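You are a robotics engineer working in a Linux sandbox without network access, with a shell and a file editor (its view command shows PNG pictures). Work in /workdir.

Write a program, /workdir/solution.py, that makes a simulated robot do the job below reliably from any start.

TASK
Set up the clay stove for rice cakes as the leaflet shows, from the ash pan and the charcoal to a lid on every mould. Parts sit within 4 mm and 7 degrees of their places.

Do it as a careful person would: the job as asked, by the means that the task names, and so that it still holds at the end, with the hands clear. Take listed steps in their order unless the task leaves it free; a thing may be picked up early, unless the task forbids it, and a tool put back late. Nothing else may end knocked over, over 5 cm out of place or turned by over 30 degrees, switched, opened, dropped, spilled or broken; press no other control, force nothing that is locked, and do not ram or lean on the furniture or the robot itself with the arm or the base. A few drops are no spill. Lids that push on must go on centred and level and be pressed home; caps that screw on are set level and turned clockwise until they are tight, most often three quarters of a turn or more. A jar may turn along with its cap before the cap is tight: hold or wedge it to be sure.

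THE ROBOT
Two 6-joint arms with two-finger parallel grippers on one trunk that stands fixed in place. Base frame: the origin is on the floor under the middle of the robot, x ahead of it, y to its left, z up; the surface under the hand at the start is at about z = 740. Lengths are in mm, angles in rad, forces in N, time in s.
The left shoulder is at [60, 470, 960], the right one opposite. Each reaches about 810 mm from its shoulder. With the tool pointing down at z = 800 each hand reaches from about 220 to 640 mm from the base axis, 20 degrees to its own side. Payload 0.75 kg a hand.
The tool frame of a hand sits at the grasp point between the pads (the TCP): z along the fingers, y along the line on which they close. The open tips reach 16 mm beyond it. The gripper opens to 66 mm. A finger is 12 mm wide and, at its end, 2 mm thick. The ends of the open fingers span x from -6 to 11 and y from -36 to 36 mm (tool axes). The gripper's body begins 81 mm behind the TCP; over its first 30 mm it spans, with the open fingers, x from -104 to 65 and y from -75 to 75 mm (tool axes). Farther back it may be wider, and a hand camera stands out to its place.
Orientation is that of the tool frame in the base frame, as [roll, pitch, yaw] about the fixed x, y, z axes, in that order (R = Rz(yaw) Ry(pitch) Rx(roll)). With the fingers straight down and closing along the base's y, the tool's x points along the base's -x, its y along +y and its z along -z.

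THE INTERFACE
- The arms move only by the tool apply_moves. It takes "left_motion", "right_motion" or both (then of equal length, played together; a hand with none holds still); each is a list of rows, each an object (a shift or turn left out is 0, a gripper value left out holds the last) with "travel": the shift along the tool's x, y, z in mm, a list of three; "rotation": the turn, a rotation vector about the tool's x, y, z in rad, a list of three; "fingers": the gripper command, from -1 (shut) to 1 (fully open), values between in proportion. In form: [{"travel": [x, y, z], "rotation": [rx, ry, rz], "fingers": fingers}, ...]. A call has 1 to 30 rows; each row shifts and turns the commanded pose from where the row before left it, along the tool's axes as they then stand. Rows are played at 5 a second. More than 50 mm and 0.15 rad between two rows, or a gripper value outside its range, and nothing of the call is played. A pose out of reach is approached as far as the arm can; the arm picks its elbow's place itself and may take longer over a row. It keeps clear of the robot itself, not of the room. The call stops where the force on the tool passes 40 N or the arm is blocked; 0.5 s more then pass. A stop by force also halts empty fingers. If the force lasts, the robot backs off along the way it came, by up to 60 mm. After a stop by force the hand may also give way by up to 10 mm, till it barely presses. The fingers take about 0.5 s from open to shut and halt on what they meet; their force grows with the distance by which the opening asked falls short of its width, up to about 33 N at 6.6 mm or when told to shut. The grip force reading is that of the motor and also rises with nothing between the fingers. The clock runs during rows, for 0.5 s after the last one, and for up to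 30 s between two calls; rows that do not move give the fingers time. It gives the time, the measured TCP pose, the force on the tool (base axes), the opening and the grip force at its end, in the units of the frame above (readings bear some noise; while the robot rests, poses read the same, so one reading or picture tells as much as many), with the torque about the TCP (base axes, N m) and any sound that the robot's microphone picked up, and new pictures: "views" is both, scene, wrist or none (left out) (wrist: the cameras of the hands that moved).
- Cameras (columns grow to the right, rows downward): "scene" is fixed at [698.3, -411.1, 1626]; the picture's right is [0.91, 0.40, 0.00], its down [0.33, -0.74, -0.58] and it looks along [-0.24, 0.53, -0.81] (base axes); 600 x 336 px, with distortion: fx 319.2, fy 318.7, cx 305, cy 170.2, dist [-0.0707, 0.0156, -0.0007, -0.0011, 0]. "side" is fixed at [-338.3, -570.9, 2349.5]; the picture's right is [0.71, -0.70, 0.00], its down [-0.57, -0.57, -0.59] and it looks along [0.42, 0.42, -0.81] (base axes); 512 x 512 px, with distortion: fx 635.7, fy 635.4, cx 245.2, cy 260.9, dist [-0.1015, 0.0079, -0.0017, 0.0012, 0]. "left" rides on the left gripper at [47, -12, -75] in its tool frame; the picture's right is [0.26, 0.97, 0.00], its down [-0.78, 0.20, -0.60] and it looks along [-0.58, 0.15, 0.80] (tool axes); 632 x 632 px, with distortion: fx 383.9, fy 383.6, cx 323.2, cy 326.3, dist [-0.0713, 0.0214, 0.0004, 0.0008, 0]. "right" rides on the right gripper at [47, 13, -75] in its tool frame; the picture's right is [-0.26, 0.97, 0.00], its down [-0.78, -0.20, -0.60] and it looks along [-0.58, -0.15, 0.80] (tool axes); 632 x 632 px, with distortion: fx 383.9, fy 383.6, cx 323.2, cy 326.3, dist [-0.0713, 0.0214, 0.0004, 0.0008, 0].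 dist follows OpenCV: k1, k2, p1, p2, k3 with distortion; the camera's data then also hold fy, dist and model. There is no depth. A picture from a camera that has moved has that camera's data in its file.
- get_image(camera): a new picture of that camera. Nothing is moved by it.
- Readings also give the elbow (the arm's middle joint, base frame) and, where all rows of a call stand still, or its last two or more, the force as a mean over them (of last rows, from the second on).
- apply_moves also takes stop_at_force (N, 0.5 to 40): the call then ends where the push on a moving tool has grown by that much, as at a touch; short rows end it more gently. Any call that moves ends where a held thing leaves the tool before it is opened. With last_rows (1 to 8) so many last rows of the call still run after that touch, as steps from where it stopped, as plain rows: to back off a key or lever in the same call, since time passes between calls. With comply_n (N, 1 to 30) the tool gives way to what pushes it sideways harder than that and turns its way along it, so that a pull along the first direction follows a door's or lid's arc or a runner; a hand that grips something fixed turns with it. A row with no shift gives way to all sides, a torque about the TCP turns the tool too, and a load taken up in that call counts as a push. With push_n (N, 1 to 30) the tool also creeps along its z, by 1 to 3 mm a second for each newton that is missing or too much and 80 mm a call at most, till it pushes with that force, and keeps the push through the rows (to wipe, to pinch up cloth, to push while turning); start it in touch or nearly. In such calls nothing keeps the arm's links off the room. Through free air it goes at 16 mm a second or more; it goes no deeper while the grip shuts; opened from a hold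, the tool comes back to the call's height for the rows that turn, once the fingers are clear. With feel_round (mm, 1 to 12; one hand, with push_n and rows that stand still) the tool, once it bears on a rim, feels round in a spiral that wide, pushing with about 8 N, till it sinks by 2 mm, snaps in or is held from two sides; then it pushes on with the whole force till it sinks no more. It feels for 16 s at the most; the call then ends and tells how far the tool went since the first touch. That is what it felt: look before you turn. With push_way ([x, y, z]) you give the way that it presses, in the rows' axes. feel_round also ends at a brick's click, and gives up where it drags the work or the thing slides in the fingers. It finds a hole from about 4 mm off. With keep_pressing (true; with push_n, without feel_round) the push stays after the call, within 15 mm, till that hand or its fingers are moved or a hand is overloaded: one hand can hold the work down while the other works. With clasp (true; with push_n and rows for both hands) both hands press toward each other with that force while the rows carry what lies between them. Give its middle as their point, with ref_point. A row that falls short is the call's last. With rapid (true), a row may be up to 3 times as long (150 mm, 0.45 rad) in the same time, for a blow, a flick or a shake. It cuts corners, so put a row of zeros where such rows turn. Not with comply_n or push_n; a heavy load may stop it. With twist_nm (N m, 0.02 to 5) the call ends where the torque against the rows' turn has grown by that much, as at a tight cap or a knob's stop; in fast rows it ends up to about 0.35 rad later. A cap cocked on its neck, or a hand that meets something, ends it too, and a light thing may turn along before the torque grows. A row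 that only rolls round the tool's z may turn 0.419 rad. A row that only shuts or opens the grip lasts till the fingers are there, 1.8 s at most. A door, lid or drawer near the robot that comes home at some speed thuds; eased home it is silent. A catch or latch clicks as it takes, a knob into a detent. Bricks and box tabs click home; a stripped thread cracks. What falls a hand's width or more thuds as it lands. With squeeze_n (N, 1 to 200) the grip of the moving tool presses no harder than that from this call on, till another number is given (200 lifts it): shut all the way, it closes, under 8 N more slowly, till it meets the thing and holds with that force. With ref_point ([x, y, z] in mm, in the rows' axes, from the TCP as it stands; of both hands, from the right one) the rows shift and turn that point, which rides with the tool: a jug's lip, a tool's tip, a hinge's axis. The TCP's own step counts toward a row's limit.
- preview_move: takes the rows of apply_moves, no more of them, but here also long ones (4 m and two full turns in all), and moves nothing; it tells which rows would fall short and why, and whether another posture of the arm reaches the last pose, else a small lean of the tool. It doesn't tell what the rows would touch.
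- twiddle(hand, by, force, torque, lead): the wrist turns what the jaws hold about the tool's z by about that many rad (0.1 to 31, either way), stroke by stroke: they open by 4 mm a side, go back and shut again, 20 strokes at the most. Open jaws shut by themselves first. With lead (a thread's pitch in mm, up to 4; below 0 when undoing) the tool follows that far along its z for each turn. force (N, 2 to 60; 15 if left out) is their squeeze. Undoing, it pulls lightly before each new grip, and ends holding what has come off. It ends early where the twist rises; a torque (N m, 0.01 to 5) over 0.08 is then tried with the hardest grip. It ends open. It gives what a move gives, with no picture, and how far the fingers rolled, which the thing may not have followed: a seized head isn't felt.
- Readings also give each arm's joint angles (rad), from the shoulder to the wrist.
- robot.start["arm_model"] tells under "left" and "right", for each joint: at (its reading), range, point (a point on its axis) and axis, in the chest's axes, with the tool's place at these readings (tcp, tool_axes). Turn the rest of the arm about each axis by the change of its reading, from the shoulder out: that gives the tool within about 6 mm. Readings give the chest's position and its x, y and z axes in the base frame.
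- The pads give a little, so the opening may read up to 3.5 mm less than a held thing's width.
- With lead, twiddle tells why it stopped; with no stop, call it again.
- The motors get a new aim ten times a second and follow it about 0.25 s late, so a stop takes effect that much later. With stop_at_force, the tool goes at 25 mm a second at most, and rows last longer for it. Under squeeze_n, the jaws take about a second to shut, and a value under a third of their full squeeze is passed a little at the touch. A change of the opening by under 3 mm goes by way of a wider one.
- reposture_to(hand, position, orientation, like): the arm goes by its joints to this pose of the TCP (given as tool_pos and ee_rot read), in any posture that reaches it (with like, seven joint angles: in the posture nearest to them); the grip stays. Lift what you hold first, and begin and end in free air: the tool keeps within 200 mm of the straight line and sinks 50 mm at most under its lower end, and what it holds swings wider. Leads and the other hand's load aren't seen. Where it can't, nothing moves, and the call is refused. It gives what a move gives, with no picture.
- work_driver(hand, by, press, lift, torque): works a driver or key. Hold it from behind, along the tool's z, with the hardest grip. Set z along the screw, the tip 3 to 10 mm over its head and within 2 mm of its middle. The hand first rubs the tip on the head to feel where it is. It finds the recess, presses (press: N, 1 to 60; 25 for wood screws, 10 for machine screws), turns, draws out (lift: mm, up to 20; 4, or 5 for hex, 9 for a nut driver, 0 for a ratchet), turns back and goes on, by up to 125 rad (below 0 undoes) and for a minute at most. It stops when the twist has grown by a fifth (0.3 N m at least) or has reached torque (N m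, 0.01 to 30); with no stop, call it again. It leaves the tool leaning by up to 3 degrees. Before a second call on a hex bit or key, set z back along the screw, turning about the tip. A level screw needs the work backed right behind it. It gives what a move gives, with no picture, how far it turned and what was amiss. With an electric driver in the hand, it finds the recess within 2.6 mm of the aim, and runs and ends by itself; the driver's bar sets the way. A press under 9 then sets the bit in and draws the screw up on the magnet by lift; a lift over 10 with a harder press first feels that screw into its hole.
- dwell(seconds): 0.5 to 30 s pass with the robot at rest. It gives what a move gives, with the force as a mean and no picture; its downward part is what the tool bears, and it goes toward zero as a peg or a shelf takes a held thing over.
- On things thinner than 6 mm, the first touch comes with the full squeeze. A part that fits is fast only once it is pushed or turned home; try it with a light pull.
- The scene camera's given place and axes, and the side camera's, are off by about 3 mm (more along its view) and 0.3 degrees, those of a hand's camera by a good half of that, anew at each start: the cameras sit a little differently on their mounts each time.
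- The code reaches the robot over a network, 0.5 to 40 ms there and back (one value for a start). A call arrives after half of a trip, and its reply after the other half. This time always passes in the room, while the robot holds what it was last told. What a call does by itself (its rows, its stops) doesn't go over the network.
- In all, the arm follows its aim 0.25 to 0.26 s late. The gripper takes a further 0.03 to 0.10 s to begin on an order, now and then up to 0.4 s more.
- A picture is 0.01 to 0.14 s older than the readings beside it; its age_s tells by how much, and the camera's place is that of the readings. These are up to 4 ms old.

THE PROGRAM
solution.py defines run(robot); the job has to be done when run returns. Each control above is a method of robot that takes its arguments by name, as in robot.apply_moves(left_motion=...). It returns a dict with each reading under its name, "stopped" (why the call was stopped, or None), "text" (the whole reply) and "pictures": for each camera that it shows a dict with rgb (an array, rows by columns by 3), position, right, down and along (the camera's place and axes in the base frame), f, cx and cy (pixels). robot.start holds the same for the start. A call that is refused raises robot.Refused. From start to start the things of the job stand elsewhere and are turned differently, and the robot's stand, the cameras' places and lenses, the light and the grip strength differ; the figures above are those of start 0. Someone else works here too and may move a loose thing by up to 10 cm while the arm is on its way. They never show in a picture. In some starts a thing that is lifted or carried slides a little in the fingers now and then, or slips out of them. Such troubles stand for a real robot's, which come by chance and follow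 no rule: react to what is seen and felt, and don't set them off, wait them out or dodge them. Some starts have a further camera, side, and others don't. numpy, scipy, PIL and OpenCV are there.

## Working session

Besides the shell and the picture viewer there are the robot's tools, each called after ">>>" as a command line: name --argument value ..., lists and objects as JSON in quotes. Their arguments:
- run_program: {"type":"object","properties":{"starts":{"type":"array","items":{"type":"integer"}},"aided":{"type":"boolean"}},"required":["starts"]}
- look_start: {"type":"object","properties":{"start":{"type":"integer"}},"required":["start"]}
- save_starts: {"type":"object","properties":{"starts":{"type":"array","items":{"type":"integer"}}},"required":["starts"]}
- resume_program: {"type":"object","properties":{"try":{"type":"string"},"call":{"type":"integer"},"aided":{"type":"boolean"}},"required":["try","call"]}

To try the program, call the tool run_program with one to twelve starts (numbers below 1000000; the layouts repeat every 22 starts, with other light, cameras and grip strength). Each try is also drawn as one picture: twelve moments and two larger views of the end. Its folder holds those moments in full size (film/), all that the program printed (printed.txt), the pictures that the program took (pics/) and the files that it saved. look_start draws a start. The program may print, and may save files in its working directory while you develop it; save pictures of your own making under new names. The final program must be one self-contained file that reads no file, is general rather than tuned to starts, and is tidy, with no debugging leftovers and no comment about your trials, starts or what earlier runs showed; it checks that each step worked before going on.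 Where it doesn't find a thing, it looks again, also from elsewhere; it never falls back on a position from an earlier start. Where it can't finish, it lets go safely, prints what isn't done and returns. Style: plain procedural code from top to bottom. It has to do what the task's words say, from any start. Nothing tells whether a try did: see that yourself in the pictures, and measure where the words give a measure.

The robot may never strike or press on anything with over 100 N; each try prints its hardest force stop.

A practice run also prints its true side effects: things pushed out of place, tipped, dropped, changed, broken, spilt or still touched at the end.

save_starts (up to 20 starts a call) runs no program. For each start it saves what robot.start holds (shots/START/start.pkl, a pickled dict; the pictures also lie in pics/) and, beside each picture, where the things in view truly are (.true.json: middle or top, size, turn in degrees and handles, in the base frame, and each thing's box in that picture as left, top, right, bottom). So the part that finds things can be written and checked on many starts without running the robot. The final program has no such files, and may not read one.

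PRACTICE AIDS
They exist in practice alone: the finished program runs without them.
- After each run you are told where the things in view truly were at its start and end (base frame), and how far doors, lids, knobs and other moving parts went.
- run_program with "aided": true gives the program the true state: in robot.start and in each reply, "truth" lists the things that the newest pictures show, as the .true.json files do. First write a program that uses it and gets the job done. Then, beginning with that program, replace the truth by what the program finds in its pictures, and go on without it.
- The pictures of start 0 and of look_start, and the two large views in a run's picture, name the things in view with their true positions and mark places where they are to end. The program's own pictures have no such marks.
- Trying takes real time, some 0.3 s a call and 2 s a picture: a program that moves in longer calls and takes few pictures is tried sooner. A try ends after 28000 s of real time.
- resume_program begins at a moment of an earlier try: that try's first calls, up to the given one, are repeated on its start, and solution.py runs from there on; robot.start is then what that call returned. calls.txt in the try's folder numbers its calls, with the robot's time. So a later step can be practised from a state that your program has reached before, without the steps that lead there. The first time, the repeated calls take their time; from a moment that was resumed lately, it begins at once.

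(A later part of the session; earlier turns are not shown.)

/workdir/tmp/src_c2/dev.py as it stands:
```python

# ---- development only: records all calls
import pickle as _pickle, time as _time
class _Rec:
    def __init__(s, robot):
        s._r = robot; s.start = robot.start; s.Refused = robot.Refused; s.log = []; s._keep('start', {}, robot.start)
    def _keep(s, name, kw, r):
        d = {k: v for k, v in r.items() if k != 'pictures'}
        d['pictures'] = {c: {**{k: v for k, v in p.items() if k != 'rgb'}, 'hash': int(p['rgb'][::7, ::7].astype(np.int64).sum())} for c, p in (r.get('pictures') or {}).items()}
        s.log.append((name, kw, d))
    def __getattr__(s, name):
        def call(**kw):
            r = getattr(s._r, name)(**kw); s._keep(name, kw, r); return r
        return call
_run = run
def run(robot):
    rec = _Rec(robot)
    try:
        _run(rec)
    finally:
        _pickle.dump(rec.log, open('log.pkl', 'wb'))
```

```bash
cd /workdir && cat src/p4_work.py src/p5_main.py src/devlog.py src/dev.py
```

```text
# ---------------------------------------------------------------- going and looking

PARKED = {'left': frame((330, 620, 1040), hand_axes(20 * DEG, 0)), 'right': frame((310, -490, 1040), hand_axes(0, 0))}

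# Places on the table to look at, with the hand's heading and tilt in degrees.
SURVEY = [('left', 340, 560, 10, -12), ('left', 480, 350, -70, -8), ('left', 340, 150, 10, -15),
          ('right', 400, -80, 100, -10), ('right', 400, -260, 10, -12), ('right', 620, -130, 30, 0),
          ('right', 340, 60, 30, -10), ('right', 470, -400, -50, -8), ('left', 620, 200, -30, 0),
          ('left', 520, 580, 0, -10), ('left', 380, 800, 70, -10)]


def move(job, arm, poses, **options):
    if not follow(job, arm, poses, **options):
        raise Trouble(f'the {arm.name} arm was stopped: {job.reply["stopped"] or "out of reach"}')


def settle(job, arm, pose, within, tries=4):
    """Corrects the tool's place until it is that close across, and twice that close in height."""
    for _ in range(tries):
        if norm(miss(arm, pose) * [1, 1, 0.5]) < within:
            break
        move(job, arm, [pose])


def park(job, arm):
    if not arm.parked:
        move(job, arm, route(job, arm, PARKED[arm.name]))
        arm.parked = True


def go(job, arm, goal, **options):
    """Takes the tool to a pose in free air, with the other arm out of the way."""
    for each in job.arms:
        if each.adrift:
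            anchor(job, each)
        if each is not arm:
            park(job, each)
    move(job, arm, route(job, arm, goal), **options)


def look_from(job, arm, pose, seek=False):
    go(job, arm, pose, picture=True, opening=None if arm.held else OPEN)
    return look(job, arm, seek)


def look_at(job, target, distance, **choices):
    """Looks at a place with the arm that does so more easily."""
    views = [(best_view(job, arm, target, distance, **choices), arm) for arm in job.arms]
    best = easiest((view[0] + 15 * arm.parked, view[1], arm) for view, arm in views if view)
    return best and look_from(job, best[2], best[1], seek=True)


def take_stock(job):
    """Looks over the table until the map has every part, first near where one went missing."""
    for distance, headings in ((330, ROUND), (400, ROUND[3::6]), (280, ROUND[::6])):
        for thing in [thing for thing in job.things if thing.misses]:
            if lacking(job) and thing.misses:
                look_at(job, spot(thing) + 100 * UP * (thing.kind == 'stove'), distance, headings=headings)
    for shift, turn in ((0, 0), (-45, 35), (45, -35)):
        for name, x, y, heading, tilt in SURVEY:
            if not lacking(job):
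                return
            arm = job.arms[name == 'right']
            look_from(job, arm, view_pose(arm, [x, y + shift, TABLE], 400, (heading + turn) * DEG, tilt * DEG), seek=True)
    if lacking(job):
        raise Trouble('not found: ' + ', '.join(lacking(job)))


# ---------------------------------------------------------------- taking and setting down

def holding(arm):
    return bool(arm.held) and arm.plan.width - 6 < arm.opening < arm.plan.width + 5


def check_hold(job, arm):
    """Makes sure from the last picture that the part is still in the fingers."""
    if not holding(arm):
        raise Trouble(f'the {arm.held.kind} slipped out of the fingers')
    log('  hold', job, arm)


def take(job, plan):
    """Looks at the part from close by, takes it and lifts it."""
    arm, thing, how = plan.arm, plan.thing, HANDLING[plan.thing.kind]
    planned = pick_pose(thing, plan.hold, plan.heading)
    view = look_from(job, arm, within_reach(arm, backed_off(planned, how.distance)))
    pose = pick_pose(thing, plan.hold, plan.heading)
    log('take', job, arm, plan)
    if thing.seen is not view:
        thing.misses += 1
        raise Trouble(f'the {thing.kind} is not where it was seen')
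    if norm(pose[:3, 3] - planned[:3, 3]) > 15:
        raise Trouble(f'the {thing.kind} has moved')
    above = backed_off(pose, 22)
    move(job, arm, line(tool(arm), above, 30), opening=how.opening)
    settle(job, arm, above, 2.0)
    move(job, arm, line(above, pose, 12), touching=True)
    if miss(arm, pose)[2] > 4:
        loosen(job, thing, 8, 5 * DEG)
        raise Trouble(f'the fingers landed on the {thing.kind}')
    settle(job, arm, pose, 1.6, 2)
    taken_at = tool(arm)
    grip(job, arm, 0)
    if not plan.width - 5 < arm.opening < plan.width + 3:
        loosen(job, thing, 8, 5 * DEG)
        raise Trouble(f'the fingers missed the {thing.kind}')
    arm.grasp = inv(taken_at) @ pose @ inv(plan.hold)
    arm.grasp[1, 3] = inv(plan.hold)[1, 3]
    arm.held, arm.plan = thing, plan
    forget(job, thing)
    move(job, arm, line(tool(arm), shifted(pose, 35 * UP), 14), picture=True)
    look(job, arm)
    check_hold(job, arm)


def on_table(pose):
    return frame([*pose[:2, 3], TABLE], upright(pose)[:3, :3])


def let_go(job, arm, base=None):
    """Opens the fingers and puts the part on the map where it was."""
    kind, pose = arm.held.kind, tool(arm) @ arm.grasp
    arm.held = None
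    grip(job, arm, min(arm.plan.width + 12, OPEN))
    if base:
        return remember(job, kind, inv(place(base)) @ pose, [2.5] * 3 + [2 / RADIUS[kind]] * 3, base, 1)
    return remember(job, kind, on_table(pose), ON_TABLE * [3, 3, 1, 1, 1, 0.05], None, 1)


def step_back(job, arm, distance):
    """Draws the open hand off what it has set down, and looks at it."""
    start = tool(arm)
    clear = shifted(start, 16 * UP)
    move(job, arm, line(start, clear, 12), touching=True)
    move(job, arm, line(clear, within_reach(arm, backed_off(clear, distance - 16)), 30), picture=True, opening=OPEN)
    return look(job, arm)


def set_aside(job, arm, target, turn):
    """Sets the held part down on the table."""
    kind = arm.held.kind

    def pose_at(height):
        return shifted(upright(target, turn) @ inv(arm.grasp), height * UP)

    look_from(job, arm, within_reach(arm, pose_at(35)))
    check_hold(job, arm)
    move(job, arm, line(tool(arm), pose_at(0), 10), touching=True)
    let_go(job, arm)
    step_back(job, arm, HANDLING[kind].distance)


def shift_part(job, plan):
    take(job, plan)
    set_aside(job, plan.arm, plan.target, plan.turn)


def set_in(job, plan, seat):
    """Carries the held part over its seat, looks at both, and lowers it in."""
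    arm, entry = plan.arm, seat.entry

    def pose_at(height):
        return shifted(upright(seat_pose(job, seat), plan.turn) @ inv(arm.grasp), height * UP)

    look_from(job, arm, within_reach(arm, pose_at(entry + 25)))
    check_hold(job, arm)
    move(job, arm, line(tool(arm), pose_at(entry), 14))
    settle(job, arm, pose_at(entry), 1.0)
    move(job, arm, line(pose_at(entry), pose_at(-1), 7), touching=True)
    log('  down', np.round(miss(arm, pose_at(0)), 1))
    thing = let_go(job, arm, stove_of(job))
    step_back(job, arm, HANDLING[seat.kind].distance)
    return thing


def recover(job):
    """After a trouble, empties both hands and lifts them clear."""
    for arm in job.arms:
        if not arm.parked:
            arm.failed_at.append(tool(arm))
        if arm.held and not holding(arm):
            fallen = remember(job, arm.held.kind, on_table(tool(arm) @ arm.grasp), ON_TABLE * [8, 8, 1, 1, 1, 0.1])
            fallen.misses, arm.held = 1, None
        if not arm.held and arm.opening < 30:
            grip(job, arm, 36)
        if tool(arm)[2, 3] < TABLE + 220:
            follow(job, arm, line(tool(arm), within_reach(arm, backed_off(tool(arm), 45)), 15), touching=True)
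        if arm.held:
            here, kind = (tool(arm) @ arm.grasp)[:3, 3], arm.held.kind
            spots = free_spots(job, kind, lambda point: norm(point - here))[:40]
            drops = [(best_drop(job, arm, kind, inv(arm.grasp), pose), pose) for pose in spots]
            best = easiest((drop[0] + 0.3 * norm(pose[:3, 3] - here), pose, drop[1]) for drop, pose in drops if drop)
            if not best:
                raise Trouble(f'there is no room to put the {kind} down')
            set_aside(job, arm, best[1], best[2])


# ---------------------------------------------------------------- the stove and the ash pan

PAN_HOME = frame([0, -73, 7.5])
PAN_PATH = [(140, 45), (128, 16), (124, 3), (100, 3), (60, 1), (30, 1), (0, 1)]
PAN_OUTLINE = np.vstack([block((-35, 0, 35), (-15, 15, 45, 76), (0,)), block((-42, -20, 20, 42), (-40,), (-2,)),
                         block((0,), (-60, -77), (8,))])

# Dragged by its rim, the stove turns about a point this far beyond its middle, and trails the hand.
DRAG_PIVOT, DRAG_LAG = 75.0, 3 * DEG


def stove_of(job):
    return parts(job, 'stove')[0]


def find_doorway(job):
    """The notches give the stove's turn but for half a round. A look at its wall settles that."""
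    for distance in (270, 320, 230):
        stove, options = stove_of(job), []
        for flip in (0, np.pi):
            pose = upright(stove.pose, flip)
            headings = bearing(pose[:3, 1]) + np.array([-40, -20, 0, 20, 40]) * DEG
            for arm in job.arms:
                view = best_view(job, arm, carried(pose, [0, -110, 35]), distance, headings, (15, 25))
                options += [(view[0], view[1], arm, flip)] if view else []
        if not options:
            continue
        _, pose, arm, flip = easiest(options)
        view = look_from(job, arm, pose)
        pose = inv(camera(arm)) @ upright(stove.pose, flip)
        score = match(view, DOORWAY, pose)
        log('door', flip, round(score, 2))
        if stove.seen is view and in_sight(view, DOORWAY, pose).mean() > 0.7 and not 0.25 < score < 0.4:
            if (score > 0.3) == bool(flip):
                turn_half_round(job, stove)
            return
    raise Trouble("the stove's opening was not found")


def pan_drawn(out, rise, side=0):
    """The pan's pose from its home, that far drawn out and raised. Its handle goes up as it comes out."""
    dip = 3 * DEG * np.clip((out - 15) / 50, 0, 1)
    return frame([side, 76.5 - out, rise], rot_x(-dip)) @ frame([0, -76.5, 0])


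def pan_way(job, arm, kind, hold, target, *ignored):
    """The effort of sliding the pan home along its own axis, or None."""
    poses = [target @ pan_drawn(out, rise) for out, rise in PAN_PATH]
    outline = np.vstack([carried(pose, PAN_OUTLINE) for pose in poses])
    if gaps(outline, rings_besides(job, stove_of(job), *ignored)).min() < 0:
        return None
    return easiest([(effort(arm, [pose @ hold for pose in poses[::2]], 24, rings_besides(job, *ignored)), 0.0)])


def in_pans_way(job, stove_pose):
    """The small parts that stand in front of the stove's opening."""
    small = parts(job, 'mould') + parts(job, 'lid')
    return [thing for thing in small if box(80, -345, 0)(*carried(inv(stove_pose), spot(thing))[:2])]


def turn_wanted(job):
    """The turn of the stove after which an arm can slide the pan in with room to spare."""
    stove, pan = stove_of(job), parts(job, 'pan')[0]
    turns = np.arange(-180, 180, 5) * DEG
    efforts = np.full(len(turns), np.inf)
    for arm in job.arms:
        for tilt in TILTS[3:5]:
            hold = pinch(*HANDLING['pan'].holds[0][:2], tilt)
            extra = tilt / DEG + (0 if best_pick(job, arm, pan, hold) else 30)
            for i, turn in enumerate(turns):
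                crowd = in_pans_way(job, upright(stove.pose, turn))
                found = pan_way(job, arm, 'pan', hold, upright(stove.pose, turn) @ PAN_HOME, pan, *crowd)
                efforts[i] = min(efforts[i], found[0] + extra + 30 * len(crowd)) if found else efforts[i]
    options = [(efforts[len(turns) // 2] - 20, 0.0)]
    for spread in (0, 1, 2):
        worst = np.max([np.roll(efforts, step) for step in range(-spread, spread + 1)], 0)
        options += zip(worst + 40 * (2 - spread) + 0.3 * np.abs(turns) / DEG, turns)
    if not easiest(options):
        raise Trouble('there is no room to slide the pan in')
    log('turn wanted', np.round(np.array(easiest(options)) / [1, DEG]), 'now', np.round(options[0][0] + 20))
    return easiest(options)[1]


def turn_stove(job, by):
    """Pinches the stove's rim and drags it round by one stroke, keeping it near its first place."""
    stove, options = stove_of(job), []
    rings, centre = rings_besides(job, stove), spot(stove)
    for angle in ROUND[np.abs(np.sin(ROUND)) > 0.3]:
        out = place(stove)[:3, :3] @ way(angle)
        after = spun(stove.pose, centre - DRAG_PIVOT * out, by)[:3, 3]
        astray = norm(after[:2] - job.stove_home) + max(after[0] - job.stove_home[0] - 15, 0)
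        crowding = max(150 - gaps(after[None] + 5 * UP, rings)[0], 0)
        for arm in job.arms:
            for side in (-1, 1):
                for tilt in (0, 15 * DEG):
                    hold = pinch(120 * way(angle) + 118 * UP, angle + side * np.pi / 2, tilt)
                    poses = [spun(stove.pose @ hold, centre - DRAG_PIVOT * out, by * share) for share in (0, 0.5, 1)]
                    cost = effort(arm, poses + [backed_off(poses[0], 50)], 36, rings) + 15 * arm.parked + tilt / DEG
                    options.append((cost + astray + 2 * crowding, arm, hold, out))
    if not easiest(options):
        raise Trouble("the stove's rim is out of reach")
    _, arm, hold, out = easiest(options)
    if look_from(job, arm, within_reach(arm, backed_off(stove.pose @ hold, 110))) is not stove.seen:
        log('stove not seen before pinch', job, arm)
    start = stove.pose @ hold
    move(job, arm, line(tool(arm), backed_off(start, 16), 30), opening=36)
    settle(job, arm, backed_off(start, 16), 2.0)
    move(job, arm, line(tool(arm), start, 8), touching=True)
    grip(job, arm, 0)
    stove.misses = 1
    if not 7 < arm.opening < 17:
        raise Trouble("the fingers missed the stove's rim")
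    start, pivot, before = tool(arm), spot(stove) - DRAG_PIVOT * out, stove.pose
    arc_poses = [spun(start, pivot, by * share) for share in eased(int(abs(by) / (3.5 * DEG)) + 2)]
    dragged = follow(job, arm, arc_poses, touching=True)
    stove.pose = on_table(tool(arm) @ inv(start) @ stove.pose)
    loosen(job, stove, 10, 6 * DEG)
    if dragged:
        move(job, arm, [tool(arm)], touching=True)
    grip(job, arm, 40)
    move(job, arm, line(tool(arm), within_reach(arm, shifted(tool(arm), 50 * UP)), 20))
    take_stock(job)
    log('drag', np.round(by / DEG), 'turned', np.round(step_of(stove_of(job).pose @ inv(before))[5] / DEG, 1), 'shift', np.round(rot_z(-bearing(out)) @ (stove_of(job).pose - before)[:3, 3])[:2], 'from home', np.round(spot(stove_of(job))[:2] - job.stove_home))


def make_way_for_pan(job):
    """Turns the stove's opening toward free table, and moves small parts that stand before it."""
    for _ in range(9):
        turn = turn_wanted(job)
        if not turn:
            break
        strokes = np.ceil(abs(turn) / (36 * DEG))
        turn_stove(job, turn / strokes + DRAG_LAG * np.sign(turn))
    stove = stove_of(job)
    for thing in in_pans_way(job, stove.pose):
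        spots = free_spots(job, thing.kind, lambda point: norm(point - spot(thing)))
        spots = [pose for pose in spots if not box(110, -380, 0)(*carried(inv(stove.pose), pose[:3, 3])[:2])]
        ways = fetches(job, thing)
        best = easiest(filter(None, (plan_move(job, ways, pose) for pose in spots[:6])))
        if best:
            shift_part(job, best[1])


def slide_in(job, plan, seat):
    """Slides the held pan through the opening, feeling for it where the pan's end is held up."""
    arm, stove = plan.arm, stove_of(job)

    def pose_at(out, rise, side=0):
        return seat_pose(job, seat) @ pan_drawn(out, rise, side) @ inv(arm.grasp)

    def short_of(pose):
        return -miss(arm, pose) @ stove.pose[:3, 1]

    look_from(job, arm, pose_at(*PAN_PATH[0]))
    check_hold(job, arm)
    move(job, arm, line(tool(arm), pose_at(*PAN_PATH[1]), 14) + [pose_at(*PAN_PATH[2])], picture=True)
    look(job, arm)
    check_hold(job, arm)
    for side, rise in ((0, 3), (3, 3), (-3, 3), (0, 6), (0, 0), (5.5, 4), (-5.5, 4)):
        move(job, arm, line(tool(arm), pose_at(122, rise, side), 10))
        settle(job, arm, pose_at(122, rise, side), 1.0)
        move(job, arm, line(pose_at(122, rise, side), pose_at(100, rise, side), 6), touching=True, picture=True)
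        log('  in', side, rise, np.round(stove.pose[:3, :3].T @ miss(arm, pose_at(100, rise, side)), 1), job.reply[arm.name + '_force'])
        if short_of(pose_at(100, rise, side)) < 3.8:
            break
    else:
        loosen(job, stove, 5, 3 * DEG)
        raise Trouble('the pan did not go into the opening')
    move(job, arm, [pose_at(100 - 103 * share, max(rise - 6 * share, 1), side) for share in eased(10)], touching=True)
    log('  home', np.round(stove.pose[:3, :3].T @ miss(arm, pose_at(0, 0)), 1), job.reply[arm.name + '_force'])
    thing = let_go(job, arm, stove)
    loosen(job, stove, 3, 2 * DEG)
    out = shifted(tool(arm), -45 * tool(arm)[:3, 2])
    move(job, arm, line(tool(arm), out, 15), touching=True)
    move(job, arm, line(out, backed_off(out, 50), 30), picture=True, opening=OPEN)
    look(job, arm)
    return thing


# ---------------------------------------------------------------- the job

def list_seats():
    """The places to fill, in the leaflet's order. Each lies on the stove or on the part in another."""
    def seat(kind, under, pose, entry):
        return Record(kind=kind, under=under, pose=pose, entry=entry, part=None)

    plate = seat('plate', None, frame(111.4 * UP), 15)
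    moulds = [seat('mould', plate, frame(hole - 2.5 * UP), 16) for hole in HOLES]
    lids = [seat('lid', mould, frame(16 * UP), 10) for mould in moulds]
    return [seat('pan', None, PAN_HOME, 0), seat('basket', None, frame(45 * UP), 12), plate] + moulds + lids


def seat_pose(job, seat):
    return upright(place(seat.under.part if seat.under else stove_of(job))) @ seat.pose


def sits(job, thing, seat):
    """Whether the part, as last seen, is well within the allowance of its seat."""
    off = inv(seat_pose(job, seat)) @ place(thing)
    turn = 0 if is_round(thing.kind) else wrap(bearing(off[:3, 0]), np.pi)
    log('  sits', thing.kind, np.round(off[:3, 3], 1), 'lean', round(lean_of(off) / DEG, 1), 'turn', round(turn / DEG, 1), job, thing.seen and thing.seen.arm, thing)
    return thing.kind == 'pan' or bool(thing.seen)


def choose(job, seat):
    """A plan that brings a loose part to the seat or, if no arm can, to a spot from which one can."""
    drop, target = pan_way if seat.kind == 'pan' else best_drop, seat_pose(job, seat)
    worker = min(job.arms, key=lambda arm: norm(arm.shoulder - target[:3, 3]))
    loose = sorted((thing for thing in parts(job, seat.kind) if not thing.seated),
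                   key=lambda thing: norm(spot(thing) - worker.shoulder) - 1000 * bool(thing.base))
    tilts = TILTS[3:7] if seat.kind == 'pan' else TILTS[:6]
    for thing in loose:
        best = plan_move(job, ways_to_take(job, thing, tilts, False), target, drop)
        if best:
            return best[1], True
    for thing in loose:
        ways, options = fetches(job, thing), []
        giver = easiest(ways)[1].arm if ways else worker
        spots = free_spots(job, thing.kind, lambda point: norm(point - giver.shoulder) ** 4 + norm(point - worker.shoulder) ** 4, thing)
        for pose in [on_table(target @ pan_drawn(135, 0))] * (seat.kind == 'pan') + spots:
            first = len(options) < 4 and plan_move(job, ways, pose)
            moved = Record(kind=thing.kind, pose=pose, base=None)
            onward = first and plan_move(job, ways_to_take(job, moved, tilts, False), target, drop)
            options += [(first[0] + 2 * onward[0], first[1])] if onward else []
        if options:
            return easiest(options)[1], False
    raise Trouble(f'no arm can bring a {seat.kind} to its place')


def try_to_fill(job, seat):
    take_stock(job)
    if seat.kind == 'pan':
        make_way_for_pan(job)
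    plan, direct = choose(job, seat)
    if not direct:
        return shift_part(job, plan)
    if seat.kind == 'pan':
        look_from(job, plan.arm, plan.target @ pan_drawn(*PAN_PATH[0]) @ plan.hold)
        log('rehearse', job, plan.arm)
    take(job, plan)
    thing = (slide_in if seat.kind == 'pan' else set_in)(job, plan, seat)
    if sits(job, thing, seat):
        seat.part, thing.seated, thing.misses = thing, True, 0


def fill(job, seat):
    """Works at a seat until a part is seen to sit in it."""
    for _ in range(6):
        try:
            try_to_fill(job, seat)
        except Trouble as trouble:
            print(trouble)
            recover(job)
        if seat.part:
            return
    raise Trouble(f'no {seat.kind} could be seated')


def set_up(job):
    for seat in job.seats:
        if not seat.part:
            fill(job, seat)
            for below in job.seats:
                if below.part and (below.kind, seat.kind) == ('basket', 'plate') or (below is seat.under and seat.kind == 'lid'):
                    below.part.covered = True
    look_at(job, spot(stove_of(job)) + 130 * UP, 260)
    for arm in job.arms:
        park(job, arm)


def run(robot):
    job = Record(robot=robot, arms=[new_arm('left'), new_arm('right')], things=[], seats=list_seats(),
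                 doubt=np.diag(np.tile(ERROR_SPREAD, 2) ** 2))
    note(job, robot.start)
    for arm in job.arms:
        arm.command = ideal_joints(arm, read_pose(job, arm))
        take_view(job, arm)
    take_stock(job)
    job.stove_home = spot(stove_of(job))[:2]
    job.field = cv2.convexHull(np.float32([spot(thing)[:2] for thing in job.things]))
    find_doorway(job)
    set_up(job)

# ---- development log
_lines = []
def log(*words):
    out = []; job = next((w for w in words if hasattr(w, 'things')), None)
    for w in words:
        if w is job or w is None: continue
        if hasattr(w, 'shoulder'):
            out.append(w.name[0].upper() + ' t%d' % round(np.arccos(min(1, -tool(w)[2, 2])) / DEG))
            if w.held: out.append('%s %s op %.1f' % (np.round(step_of(w.plan.hold @ w.grasp) / [1, 1, 1, DEG, DEG, DEG], 1), 'S%.2f' % w.held.found.support if w.held.seen is w.view else 'UNSEEN', w.opening))
            out.append('[' + ' '.join(t.kind[:2] + '%d' % (100 * t.found.support) for t in job.things if t.seen is w.view and (t.base or t.kind == 'stove')) + ']')
            out.append('miss:' + ','.join(t.kind for t in job.things if t.misses) if any(t.misses for t in job.things) else '')
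        elif hasattr(w, 'heading'): out.append('%s %s %s clock %d' % (w.thing.kind, np.round(spot(w.thing)).astype(int), 'S%.2f' % w.thing.found.support if w.thing.seen is w.arm.view else 'UNSEEN', job.reply['clock']))
        elif hasattr(w, 'kind'): out.append('S%.2f' % w.found.support if w.seen else 'UNSEEN')
        else: out.append(str(w))
    _emit(' '.join(o for o in out if o))
_emit = print

# ---- development only: records all calls
import pickle as _pickle, copy as _copy, os as _os
np.set_printoptions(suppress=True, linewidth=200)
class _Rec:
    def __init__(s, robot):
        s._r = robot; s.start = robot.start; s.Refused = robot.Refused; s.log = []; s.states = {}; s._keep('start', {}, robot.start)
    def _keep(s, name, kw, r):
        d = {k: v for k, v in r.items() if k != 'pictures'}
        d['pictures'] = {c: {**{k: v for k, v in p.items() if k != 'rgb'}, 'hash': int(p['rgb'][::7, ::7].astype(np.int64).sum())} for c, p in (r.get('pictures') or {}).items()}
        s.log.append((name, kw, d))
    def __getattr__(s, name):
        def call(**kw):
            r = getattr(s._r, name)(**kw); s._keep(name, kw, r); return r
        return call
def _emit(text):
    open('dev.txt', 'a').write('%d %s\n' % (len(_rec.log) - 1, text))
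_print = print
def print(*words):
    _emit('!! ' + ' '.join(map(str, words))); _print(*words)
class _Pick(_pickle.Pickler):
    def persistent_id(s, o):
        return 'x' if o is _rec or (isinstance(o, Record) and (hasattr(o, 'layers') or hasattr(o, 'on_edge'))) or (isinstance(o, dict) and 'pictures' in o) else None
class _Unpick(_pickle.Unpickler):
    def persistent_load(s, p): return None
_try_to_fill = try_to_fill
def try_to_fill(job, seat):
    import io
    f = io.BytesIO(); _Pick(f).dump(job); _rec.states[len(_rec.log) - 1] = f.getvalue()
    _try_to_fill(job, seat)
_run = run
def run(robot):
    global _rec
    _rec = _Rec(robot)
    try:
        if robot.start['clock'] > 1:
            job = _Unpick(open('/workdir/tmp/resume.pkl', 'rb')).load(); job.robot = _rec; note(job, robot.start)
            _rec.states[0] = open('/workdir/tmp/resume.pkl', 'rb').read()
            set_up(job)
        else:
            _run(_rec)
    finally:
        _pickle.dump(_rec.log, open('log.pkl', 'wb')); _pickle.dump(_rec.states, open('states.pkl', 'wb'))
        _print('clock', _rec.log[-1][2]['clock'], 'calls', len(_rec.log))
```

```bash
cd /workdir && cat build.sh && ./build.sh && python -c "import solution" && ls && ls tmp | head -80 && cat tmp/rp.py && cat tmp/v.py
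```

```text
#!/bin/sh
cd /workdir && cat src/p[0-9]*.py src/devlog.py src/dev.py > solution.py && python -c "import ast;ast.parse(open('solution.py').read())"
__pycache__
build.sh
pics
runs
shots
solution.py
src
start0
tmp
M.pkl
base.py
crop.py
ed.py
exp.py
fake.py
fakeall.sh
fakelib.py
geo.py
kin.py
lag.py
lag_test.py
lay.py
ld.py
lf.py
lm.py
m.png
m2.png
mont.py
off.py
panV.pkl
plate_views.pkl
prof
prog.py
prog_r.py
rp.py
src_c2
stoveV.pkl
stuck10.pkl
stuck12.pkl
stuck13.pkl
stuck15.pkl
stuck2.pkl
stuck20.pkl
stuck6.pkl
stuck7.pkl
stuck8.pkl
stuck9.pkl
summ.py
survey_test.py
t1.py
t10.py
t11.py
t12.py
t13.py
t2.py
t20.py
t3.py
t30.py
t31.py
t32.py
t33.py
t34.py
t35.py
t4.py
t5.py
t6.py
t7.py
t8.py
t9.py
trail0.pkl
trail1.pkl
trail10.pkl
trail11.pkl
trail12.pkl
trail13.pkl
trail14.pkl
trail15.pkl
trail16.pkl
trail17.pkl
trail18.pkl
trail19.pkl
trail2.pkl
trail20.pkl
trail21.pkl
trail3.pkl
trail4.pkl
trail5.pkl
trail6.pkl
trail7.pkl
# replays a run's log through its own solution.py (or the current sources with -n), drawing overlays for the given calls
import sys; sys.path.insert(0,'/workdir/tmp')
from ld import *
import traceback, types
np.set_printoptions(precision=2,suppress=True,linewidth=190)
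class Done(BaseException): pass
def program(run=None):
    src=open(f'/workdir/runs/{run}/solution.py').read().split('# ---- development only')[0] if run else ''.join(open(f).read() for f in sorted(glob.glob('/workdir/src/p[0-9]*.py'))+['/workdir/src/devlog.py'])
    path='/workdir/tmp/prog_r.py'; open(path,'w').write(src); P=types.ModuleType('P'); exec(compile(src,path,'exec'),P.__dict__); return P
def draw(P,job,view,zoom=2,gamma=.7):
    im=np.clip(view.rgb,0,255); im=(255*(im/255)**gamma); im[view.free==0]=im[view.free==0]*.85+[0,0,25]; im=cv2.resize(im.astype(np.uint8),None,fx=zoom,fy=zoom,interpolation=cv2.INTER_CUBIC)
    def pts(px,cols):
        for p,c in zip(np.clip(px,-1000,2000),cols): cv2.circle(im,(int((p[0]*zoom+(zoom-1)/2)*16),int((p[1]*zoom+(zoom-1)/2)*16)),26,c,-1,cv2.LINE_AA,4)
    a=view.arm
    for t in job.things+([a.held] if a.held else []):
        if t.seen is view: pts(P.project(view,P.carried(t.found.pose,t.found.edges[:,:3])),[(0,255,0) if o else (255,0,255) for o in t.found.on_edge])
        elif t is a.held: e=P.EDGES[t.kind]; pts(P.project(view,P.carried(P.inv(a.mount)@a.grasp,e[:,:3])),[(255,255,0)]*len(e))
        else:
            e,_=P.visible_edges(job,view,t,P.place(t))
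            if len(e): pts(P.project(view,P.carried(P.inv(P.camera(a))@P.place(t),e[:,:3])),[(0,200,255)]*len(e))
    return im[::-1,::-1].copy()
class Replay:
    class Refused(Exception): pass
    def __init__(s,log,last): s.log=log; s.start=log[0][2]; s.i=0; s.last=last
    def __getattr__(s,name):
        def call(**kw):
            s.i+=1
            if s.i>=len(s.log) or s.i>s.last: raise Done()
            if s.log[s.i][0]!=name: print('call',s.i,'differs',name,s.log[s.i][0]); raise Done()
            return s.log[s.i][2]
        return call
def unpickle(b):
    import io
    class U(pickle.Unpickler):
        def persistent_load(s,p): return None
    return U(io.BytesIO(b)).load()
def replay(run,hook=None,last=10**6,new=False,quiet=False,P=None):
    P=P or program(None if new else run); R=Replay(load(run),10**6); R.pic=0; look=P.look
    def hooked(job,arm,*a,**k):
        v=look(job,arm,*a,**k); R.job=job
        R.pic=int(os.path.basename(v.lens['file'])[:3])
        if hook: hook(P,R.pic,job,v)
        if R.pic>=last: raise Done()
        return v
    P.look=hooked
    P._emit=(lambda *w:None) if quiet else (lambda *w:print(R.i,'p',R.pic,*w))
    try:
        if R.start['clock']>1:
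            job=unpickle(pickle.load(open(f'/workdir/runs/{run}/states.pkl','rb'))[0]); job.robot=R; P.note(job,R.start); P.set_up(job)
        else: P.run(R)
    except Done: pass
    except Exception: print(''.join(traceback.format_exc().splitlines(True)[-4:]))
    return P,R
if __name__=='__main__':
    want=[int(a) for a in sys.argv[2:] if a[0]!='-']; ims=[]
    def hook(P,i,job,v):
        if i in want:
            im=draw(P,job,v); cv2.putText(im,str(i),(20,60),0,2,(255,255,0),4); ims.append(im)
            print(i,'tilt',round(np.arccos(-P.tool(v.arm)[2,2])/P.DEG,1),np.round(P.tool(v.arm)[:3,3]),[(t.kind,round(float(t.found.support),2)) for t in job.things+([v.arm.held] if v.arm.held else []) if t.seen is v])
    replay(sys.argv[1],hook,max(want,default=10**6),'-n' in sys.argv,'-v' not in sys.argv)
    if ims: montage(ims,cols=1 if len(ims)==1 else 2 if len(ims)<=4 else 3,size=1100 if len(ims)==1 else 750 if len(ims)<=4 else 520)
import sys; sys.path.insert(0,'/workdir/tmp')
from ld import *
run=sys.argv[1]; ims=[]
for n in sys.argv[2:]:
    f=(glob.glob(f'/workdir/runs/{run}/pics/{int(n):03d}_left.png')+glob.glob(f'/workdir/runs/{run}/pics/{int(n):03d}_right.png'))[0]
    im=np.array(Image.open(f).convert('RGB'))[::-1,::-1].copy(); cv2.putText(im,n,(10,30),0,1,(255,255,0),2); ims.append(im)
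montage(ims,cols=3 if len(ims)>4 else 2,size=520 if len(ims)>4 else 632)
```

>>> run_program --starts '[0]' --aided true

```text
start 0: the program crashed; ended at 71 s after 31 calls; force stops 0; side effects: none; picture: runs/013_start0/film.png
truly, at the start (base frame, mm): clay stove middle [486.0, 277.0, 800.0], turned -85.0 degrees; ash pan middle [273.0, 493.0, 756.0], turned -6.0 degrees; charcoal basket middle [261.0, 692.0, 768.0], turned 138.0 degrees; mould plate middle [491.0, 609.0, 745.0], turned -77.0 degrees; clay mould middle [270.0, 266.0, 751.0], turned -61.0 degrees; mould lid middle [258.0, -22.0, 757.0], turned -52.0 degrees; clay mould middle [278.0, -109.0, 751.0], turned -95.0 degrees; mould lid middle [260.0, 166.0, 757.0], turned -103.0 degrees; clay mould middle [346.0, -4.0, 751.0], turned -86.0 degrees; mould lid middle [399.0, -139.0, 757.0], turned -101.0 degrees; clay mould middle [360.0, 84.0, 751.0], turned -92.0 degrees; mould lid middle [313.0, -196.0, 757.0], turned -81.0 degrees; clay mould middle [479.0, -47.0, 751.0], turned -42.0 degrees; mould lid middle [514.0, 69.0, 757.0], turned -90.0 degrees; clay mould middle [635.0, -81.0, 751.0], turned -171.0 degrees; mould lid middle [529.0, -198.0, 757.0], turned 41.0 degrees
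truly, at the end (base frame, mm): clay stove middle [494.0, 305.0, 800.0], turned -134.0 degrees; ash pan middle [273.0, 493.0, 756.0], turned -6.0 degrees; charcoal basket middle [261.0, 692.0, 768.0], turned 138.0 degrees; mould plate middle [491.0, 609.0, 745.0], turned -77.0 degrees; clay mould middle [270.0, 266.0, 751.0], turned -61.0 degrees; mould lid middle [258.0, -22.0, 757.0], turned -52.0 degrees; clay mould middle [278.0, -109.0, 751.0], turned -95.0 degrees; mould lid middle [260.0, 166.0, 757.0], turned -103.0 degrees; clay mould middle [346.0, -4.0, 751.0], turned -86.0 degrees; mould lid middle [399.0, -139.0, 757.0], turned -101.0 degrees; clay mould middle [360.0, 84.0, 751.0], turned -92.0 degrees; mould lid middle [313.0, -196.0, 757.0], turned -81.0 degrees; clay mould middle [479.0, -47.0, 751.0], turned -42.0 degrees; mould lid middle [514.0, 69.0, 757.0], turned -90.0 degrees; clay mould middle [635.0, -81.0, 751.0], turned -171.0 degrees; mould lid middle [529.0, -198.0, 757.0], turned 41.0 degrees
no arm can bring a pan to its place
no arm can bring a pan to its place
no arm can bring a pan to its place
no arm can bring a pan to its place
no arm can bring a pan to its place
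no arm can bring a pan to its place
clock 70.7 calls 32
Traceback (most recent call last):
  File "solution.py", line 1619, in run
    _run(_rec)
    ~~~~^^^^^^
  File "solution.py", line 1561, in run
    set_up(job)
    ~~~~~~^^^^^
  File "solution.py", line 1541, in set_up
    fill(job, seat)
    ~~~~^^^^^^^^^^^
  File "solution.py", line 1535, in fill
    raise Trouble(f'no {seat.kind} could be seated')
<run_path>.Trouble: no pan could be seated
```

```bash
cd /workdir && cat runs/013_start0/dev.txt; cat tmp/t34.py; cat tmp/fakelib.py | head -150; cat tmp/fake.py tmp/fakeall.sh
```

```text
10 door 3.141592653589793 0.57
10 turn wanted [107. -75.] now inf
21 drag -28.0 turned -22.4 shift [ -9. -45.] from home [-39.  28.]
21 turn wanted [102. -55.] now inf
31 drag -30.0 turned -27.2 shift [ -8. -41.] from home [ 5. 29.]
31 turn wanted [88.  0.] now 108.0
31 !! no arm can bring a pan to its place
31 turn wanted [88.  0.] now 108.0
31 !! no arm can bring a pan to its place
31 turn wanted [88.  0.] now 108.0
31 !! no arm can bring a pan to its place
31 turn wanted [88.  0.] now 108.0
31 !! no arm can bring a pan to its place
31 turn wanted [88.  0.] now 108.0
31 !! no arm can bring a pan to its place
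31 turn wanted [88.  0.] now 108.0
31 !! no arm can bring a pan to its place
import sys; sys.path.insert(0,'/workdir/tmp')
from fakelib import *
def why(arm,pose,opening,rings):
    d=norm(pose[:3,3]-pose[:3,2]*HAND-arm.shoulder); q=ideal_joints(arm,pose); _,elbow,wrist,_=links(q)
    return np.array([WRIST_REACH-d if d>585 else 11, joint_room(q)*100, gaps(carried(pose,finger_points(opening)),rings).min(), gaps(carried(pose,HAND_BODY),rings).min(), gaps(np.linspace(wrist,elbow,8)[:6]+arm.shoulder-38*UP,rings).min(), carried(pose,HAND_BODY)[:,2].min()-TABLE])
for n in (2,6,7,9,10,12,15,20):
    job=fresh()
    for k,p,s in pickle.load(open(f'/workdir/tmp/stuck{n}.pkl','rb')): remember(job,k,p,np.ones(6),None,1).seated=s
    kind='mould' if n in(10,12,15) else 'lid'; t=[t for t in parts(job,kind) if not t.seated][0]; rings=rings_besides(job,t)
    print(n,kind,np.round(spot(t)[:2]),'stove',np.round(spot(stove_of(job))[:2]),[int(norm((spot(t)-a.shoulder)[:2])) for a in job.arms])
    for arm in job.arms:
        res=[]
        for tilt in range(20,75,2):
            hold=pinch(HANDLING[kind].holds[0][0],0,tilt*DEG)
            for h in range(-90,91,3):
                w=why(arm,pick_pose(t,hold,h*DEG),HANDLING[kind].opening,rings); res.append(((w-[0,2,1,7,7,7]).min(),tilt,h,w))
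        res.sort(key=lambda r:-r[0]); ok=[r for r in res if r[0]>0]
        if res[0][0]>-25: print('   ',arm.name,res[0][1:3],np.round(res[0][3]),'ok tilts',sorted({r[1] for r in ok}),'headings',sorted({r[2] for r in ok}))
# kinematic dry run with true state instead of pictures
import sys; sys.path.insert(0,'/workdir/tmp')
from off import *
import off, traceback
G=off.__dict__
def truth_of(s):
    T={}
    for f in glob.glob(f'/workdir/shots/{s}/pics/*.true.json')+glob.glob(f'/workdir/shots/{s}/*.true.json'):
        d=json.load(open(f)); d=d if isinstance(d,list) else d.get('things',d)
        for t in d: T[(t['name'],tuple(t['centre']))]=t
    W=[Record(kind=KIND[t['name']],pose=frame([*t['centre'][:2],TABLE],rot_z(t['yaw']*DEG)),base=None,by=None) for t in T.values() if t['name'] in KIND]
    rng=np.random.default_rng(s)
    for k in ('mould','lid'):
        while sum(w.kind==k for w in W)<7:
            st=[w for w in W if w.kind=='stove'][0].pose[:3,3]; p=np.array([rng.uniform(250,450),st[1]-rng.uniform(100,500),TABLE])
            if all(norm(w.pose[:3,3]-p)>RADIUS[w.kind]+50 for w in W): W.append(Record(kind=k,pose=frame(p),base=None,by=None))
    return W
class Fake:
    class Refused(Exception): pass
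    def __init__(s,n):
        s.start=pickle.load(open(f'/workdir/shots/{n}/start.pkl','rb')); s.W=truth_of(n); s.arms={k:new_arm(k) for k in('left','right')}; job=Record(arms=list(s.arms.values())); note(job,s.start)
        s.T={k:read_pose(job,a) for k,a in s.arms.items()}; s.open={k:66. for k in s.T}; s.clock=0; s.calls=0; s.pics=0; s.trail=[]; s.cpu=time.process_time()
    def reply(s):
        r=dict(stopped=None,text='',clock=s.clock,pictures={}); s.calls+=1
        for k,a in s.arms.items():
            q=ideal_joints(a,s.T[k]); r[k+'_joint angles']=np.insert(q*JOINT_SIGNS[k],2,0); r[k+'_opening']=s.open[k]; r[k+'_tool_pos']=s.T[k][:3,3]; r[k+'_ee_rot']=Rotation.from_matrix(s.T[k][:3,:3]).as_euler('xyz'); r[k+'_force']=np.zeros(3)
        return r
    def reposture_to(s,hand,position,orientation,like): s.T[hand]=frame(position,Rotation.from_euler('xyz',orientation).as_matrix()); s.clock+=.8; return s.reply()
    def apply_moves(s,views='none',**kw):
        s.clock+=.5; s.pics+=views=='wrist'
        for k,a in s.arms.items():
            for w in kw.get(k+'_motion',[]):
                s.T[k]=s.T[k]@nudge(np.r_[w.get('travel',[0,0,0]),w.get('rotation',[0,0,0])]); s.clock+=.2; s.trail.append((k,s.T[k]))
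                q=ideal_joints(a,s.T[k])
                if joint_room(q)<-.03: s.limits.append(f'LIMIT {k} {np.round(q,2)}')
                for t in s.W:
                    if t.by==k: t.pose=s.T[k]@t.grasp
                if 'fingers' in w:
                    s.open[k]=33*(w['fingers']+1); s.clock+=.4*(len(w)==1); pad=carried(s.T[k],PAD)
                    for t in s.W:
                        if t.by==k:
                            t.by=None
                            if t.kind=='stove': t.pose=frame([*t.pose[:2,3],TABLE],upright(t.pose)[:3,:3])
                        elif s.open[k]<1:
                            p=carried(inv(t.pose),pad)
                            if (abs(norm(p[:2])-120)<4 and abs(p[2]-118)<4) if t.kind=='stove' else min(norm(p-h[0]) for h in HANDLING[t.kind].holds)<5:
                                if t.kind in('mould','lid','basket'): t.pose=frame(t.pose[:3,3],rot_z(bearing(s.T[k][:3,1])-np.pi/2))
                                t.by=k; t.grasp=inv(s.T[k])@t.pose; s.open[k]=13 if t.kind=='stove' else min(HANDLING[t.kind].holds,key=lambda h:norm(p-h[0]))[2]
        return s.reply()
def fake_look(job,arm,seek=False):
    seek=True
    view=arm.view=Record(arm=arm); W=job.robot.W; C=inv(camera(arm))
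    for w in W:
        if w.by: continue
        p=carried(C,w.pose[:3,3]+[0,0,100*(w.kind=='stove')]); vis=p[2]>0 and norm(p)<560 and np.abs(p[:2]/p[2]).max()<.8+RADIUS[w.kind]/p[2]*.5
        if not vis: continue
        c=[t for t in parts(job,w.kind) if norm(spot(t)-w.pose[:3,3])<25]
        if not c and not seek: continue
        t=c[0] if c else remember(job,w.kind,w.pose,np.ones(6))
        t.pose=inv(place(t.base))@w.pose if t.base else w.pose.copy(); t.seen=view; t.sightings+=1; t.misses=0; t.found=Record(support=1,surprise=0)
    if arm.held: arm.held.seen=view; arm.held.found=Record(support=1); arm.grasp=[w for w in W if w.by==arm.name][0].grasp.copy()
    return view
real_view=take_view
G['look']=fake_look; G['match']=lambda view,edges,pose:0.9*(pose[:3,1]@(inv(camera(view.arm))@[w for w in R.W if w.kind=='stove'][0].pose)[:3,1]>0); G['in_sight']=lambda v,e,p:np.ones(len(e),bool)
G['LAG_GUESS'][:]=0; G['DRAG_LAG']=0; G['learn_lag']=lambda *a:None
quiet='-v' not in sys.argv
LINES=[]
if quiet: G['_emit']=LINES.append

def job_of(n):
    W=truth_of(n); job=fresh()
    for w in W: remember(job,w.kind,w.pose,np.ones(6),None,1)
    job.stove_home=spot(stove_of(job))[:2]; job.field=cv2.convexHull(np.float32([spot(t)[:2] for t in job.things])); return job
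import sys; sys.path.insert(0,'/workdir/tmp')
from fakelib import *
import fakelib, collections
SAID=[]
def say(*w):
    SAID.append(' '.join(map(str,w))); fakelib.JOB=JOBS[-1]
    pickle.dump([(t.kind,place(t),t.seated) for t in JOBS[-1].things],open(f'/workdir/tmp/stuck{n}.pkl','wb')); raise SystemError(SAID[-1]+' '+str([np.round(spot(t)[:2]).tolist() for t in JOBS[-1].things if not t.seated and t.kind in SAID[-1]]))
G['print']=say; JOBS=[]; su=G['set_up']; G['set_up']=lambda job:(JOBS.append(job),su(job))
for n in [int(a) for a in sys.argv[1:] if a[0]!='-'] or range(22):
    LINES.clear(); SAID.clear(); R=fakelib.R=Fake(n); st=[w for w in R.W if w.kind=='stove'][0]; p0=st.pose.copy(); R.limits=[]
    try: run(R)
    except Trouble as e: SAID.append('END '+str(e))
    except SystemError as e: SAID[:]=[str(e)]
    except Exception: print(''.join(traceback.format_exc().splitlines(True)[-5:]))
    print(n,'t',int(R.clock),'cpu',int(time.process_time()-R.cpu),'moved',np.round((st.pose-p0)[:2,3]),'door',int(bearing(-st.pose[:3,1])/DEG),'in',sum(norm((w.pose-st.pose)[:2,3])<100 for w in R.W)-1,'drags',' '.join([l.split()[1][:-2] for l in LINES if l.startswith('drag')][:9]),'|',' '.join([l.split()[1]+l.split()[2][1:] for l in LINES if l.startswith('take')][:30]),dict(collections.Counter(SAID)) or '',R.limits[:1] or '',flush=True)
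    pickle.dump(R.trail,open(f'/workdir/tmp/trail{n}.pkl','wb'))
#!/bin/sh
cd /workdir; python -c "import sys; sys.path.insert(0,'tmp'); import off"; echo ${@:-$(seq 0 21)} | OMP_NUM_THREADS=1 xargs -P 2 -n 1 python tmp/fake.py 2>&1 | stdbuf -oL cut -c1-250
```

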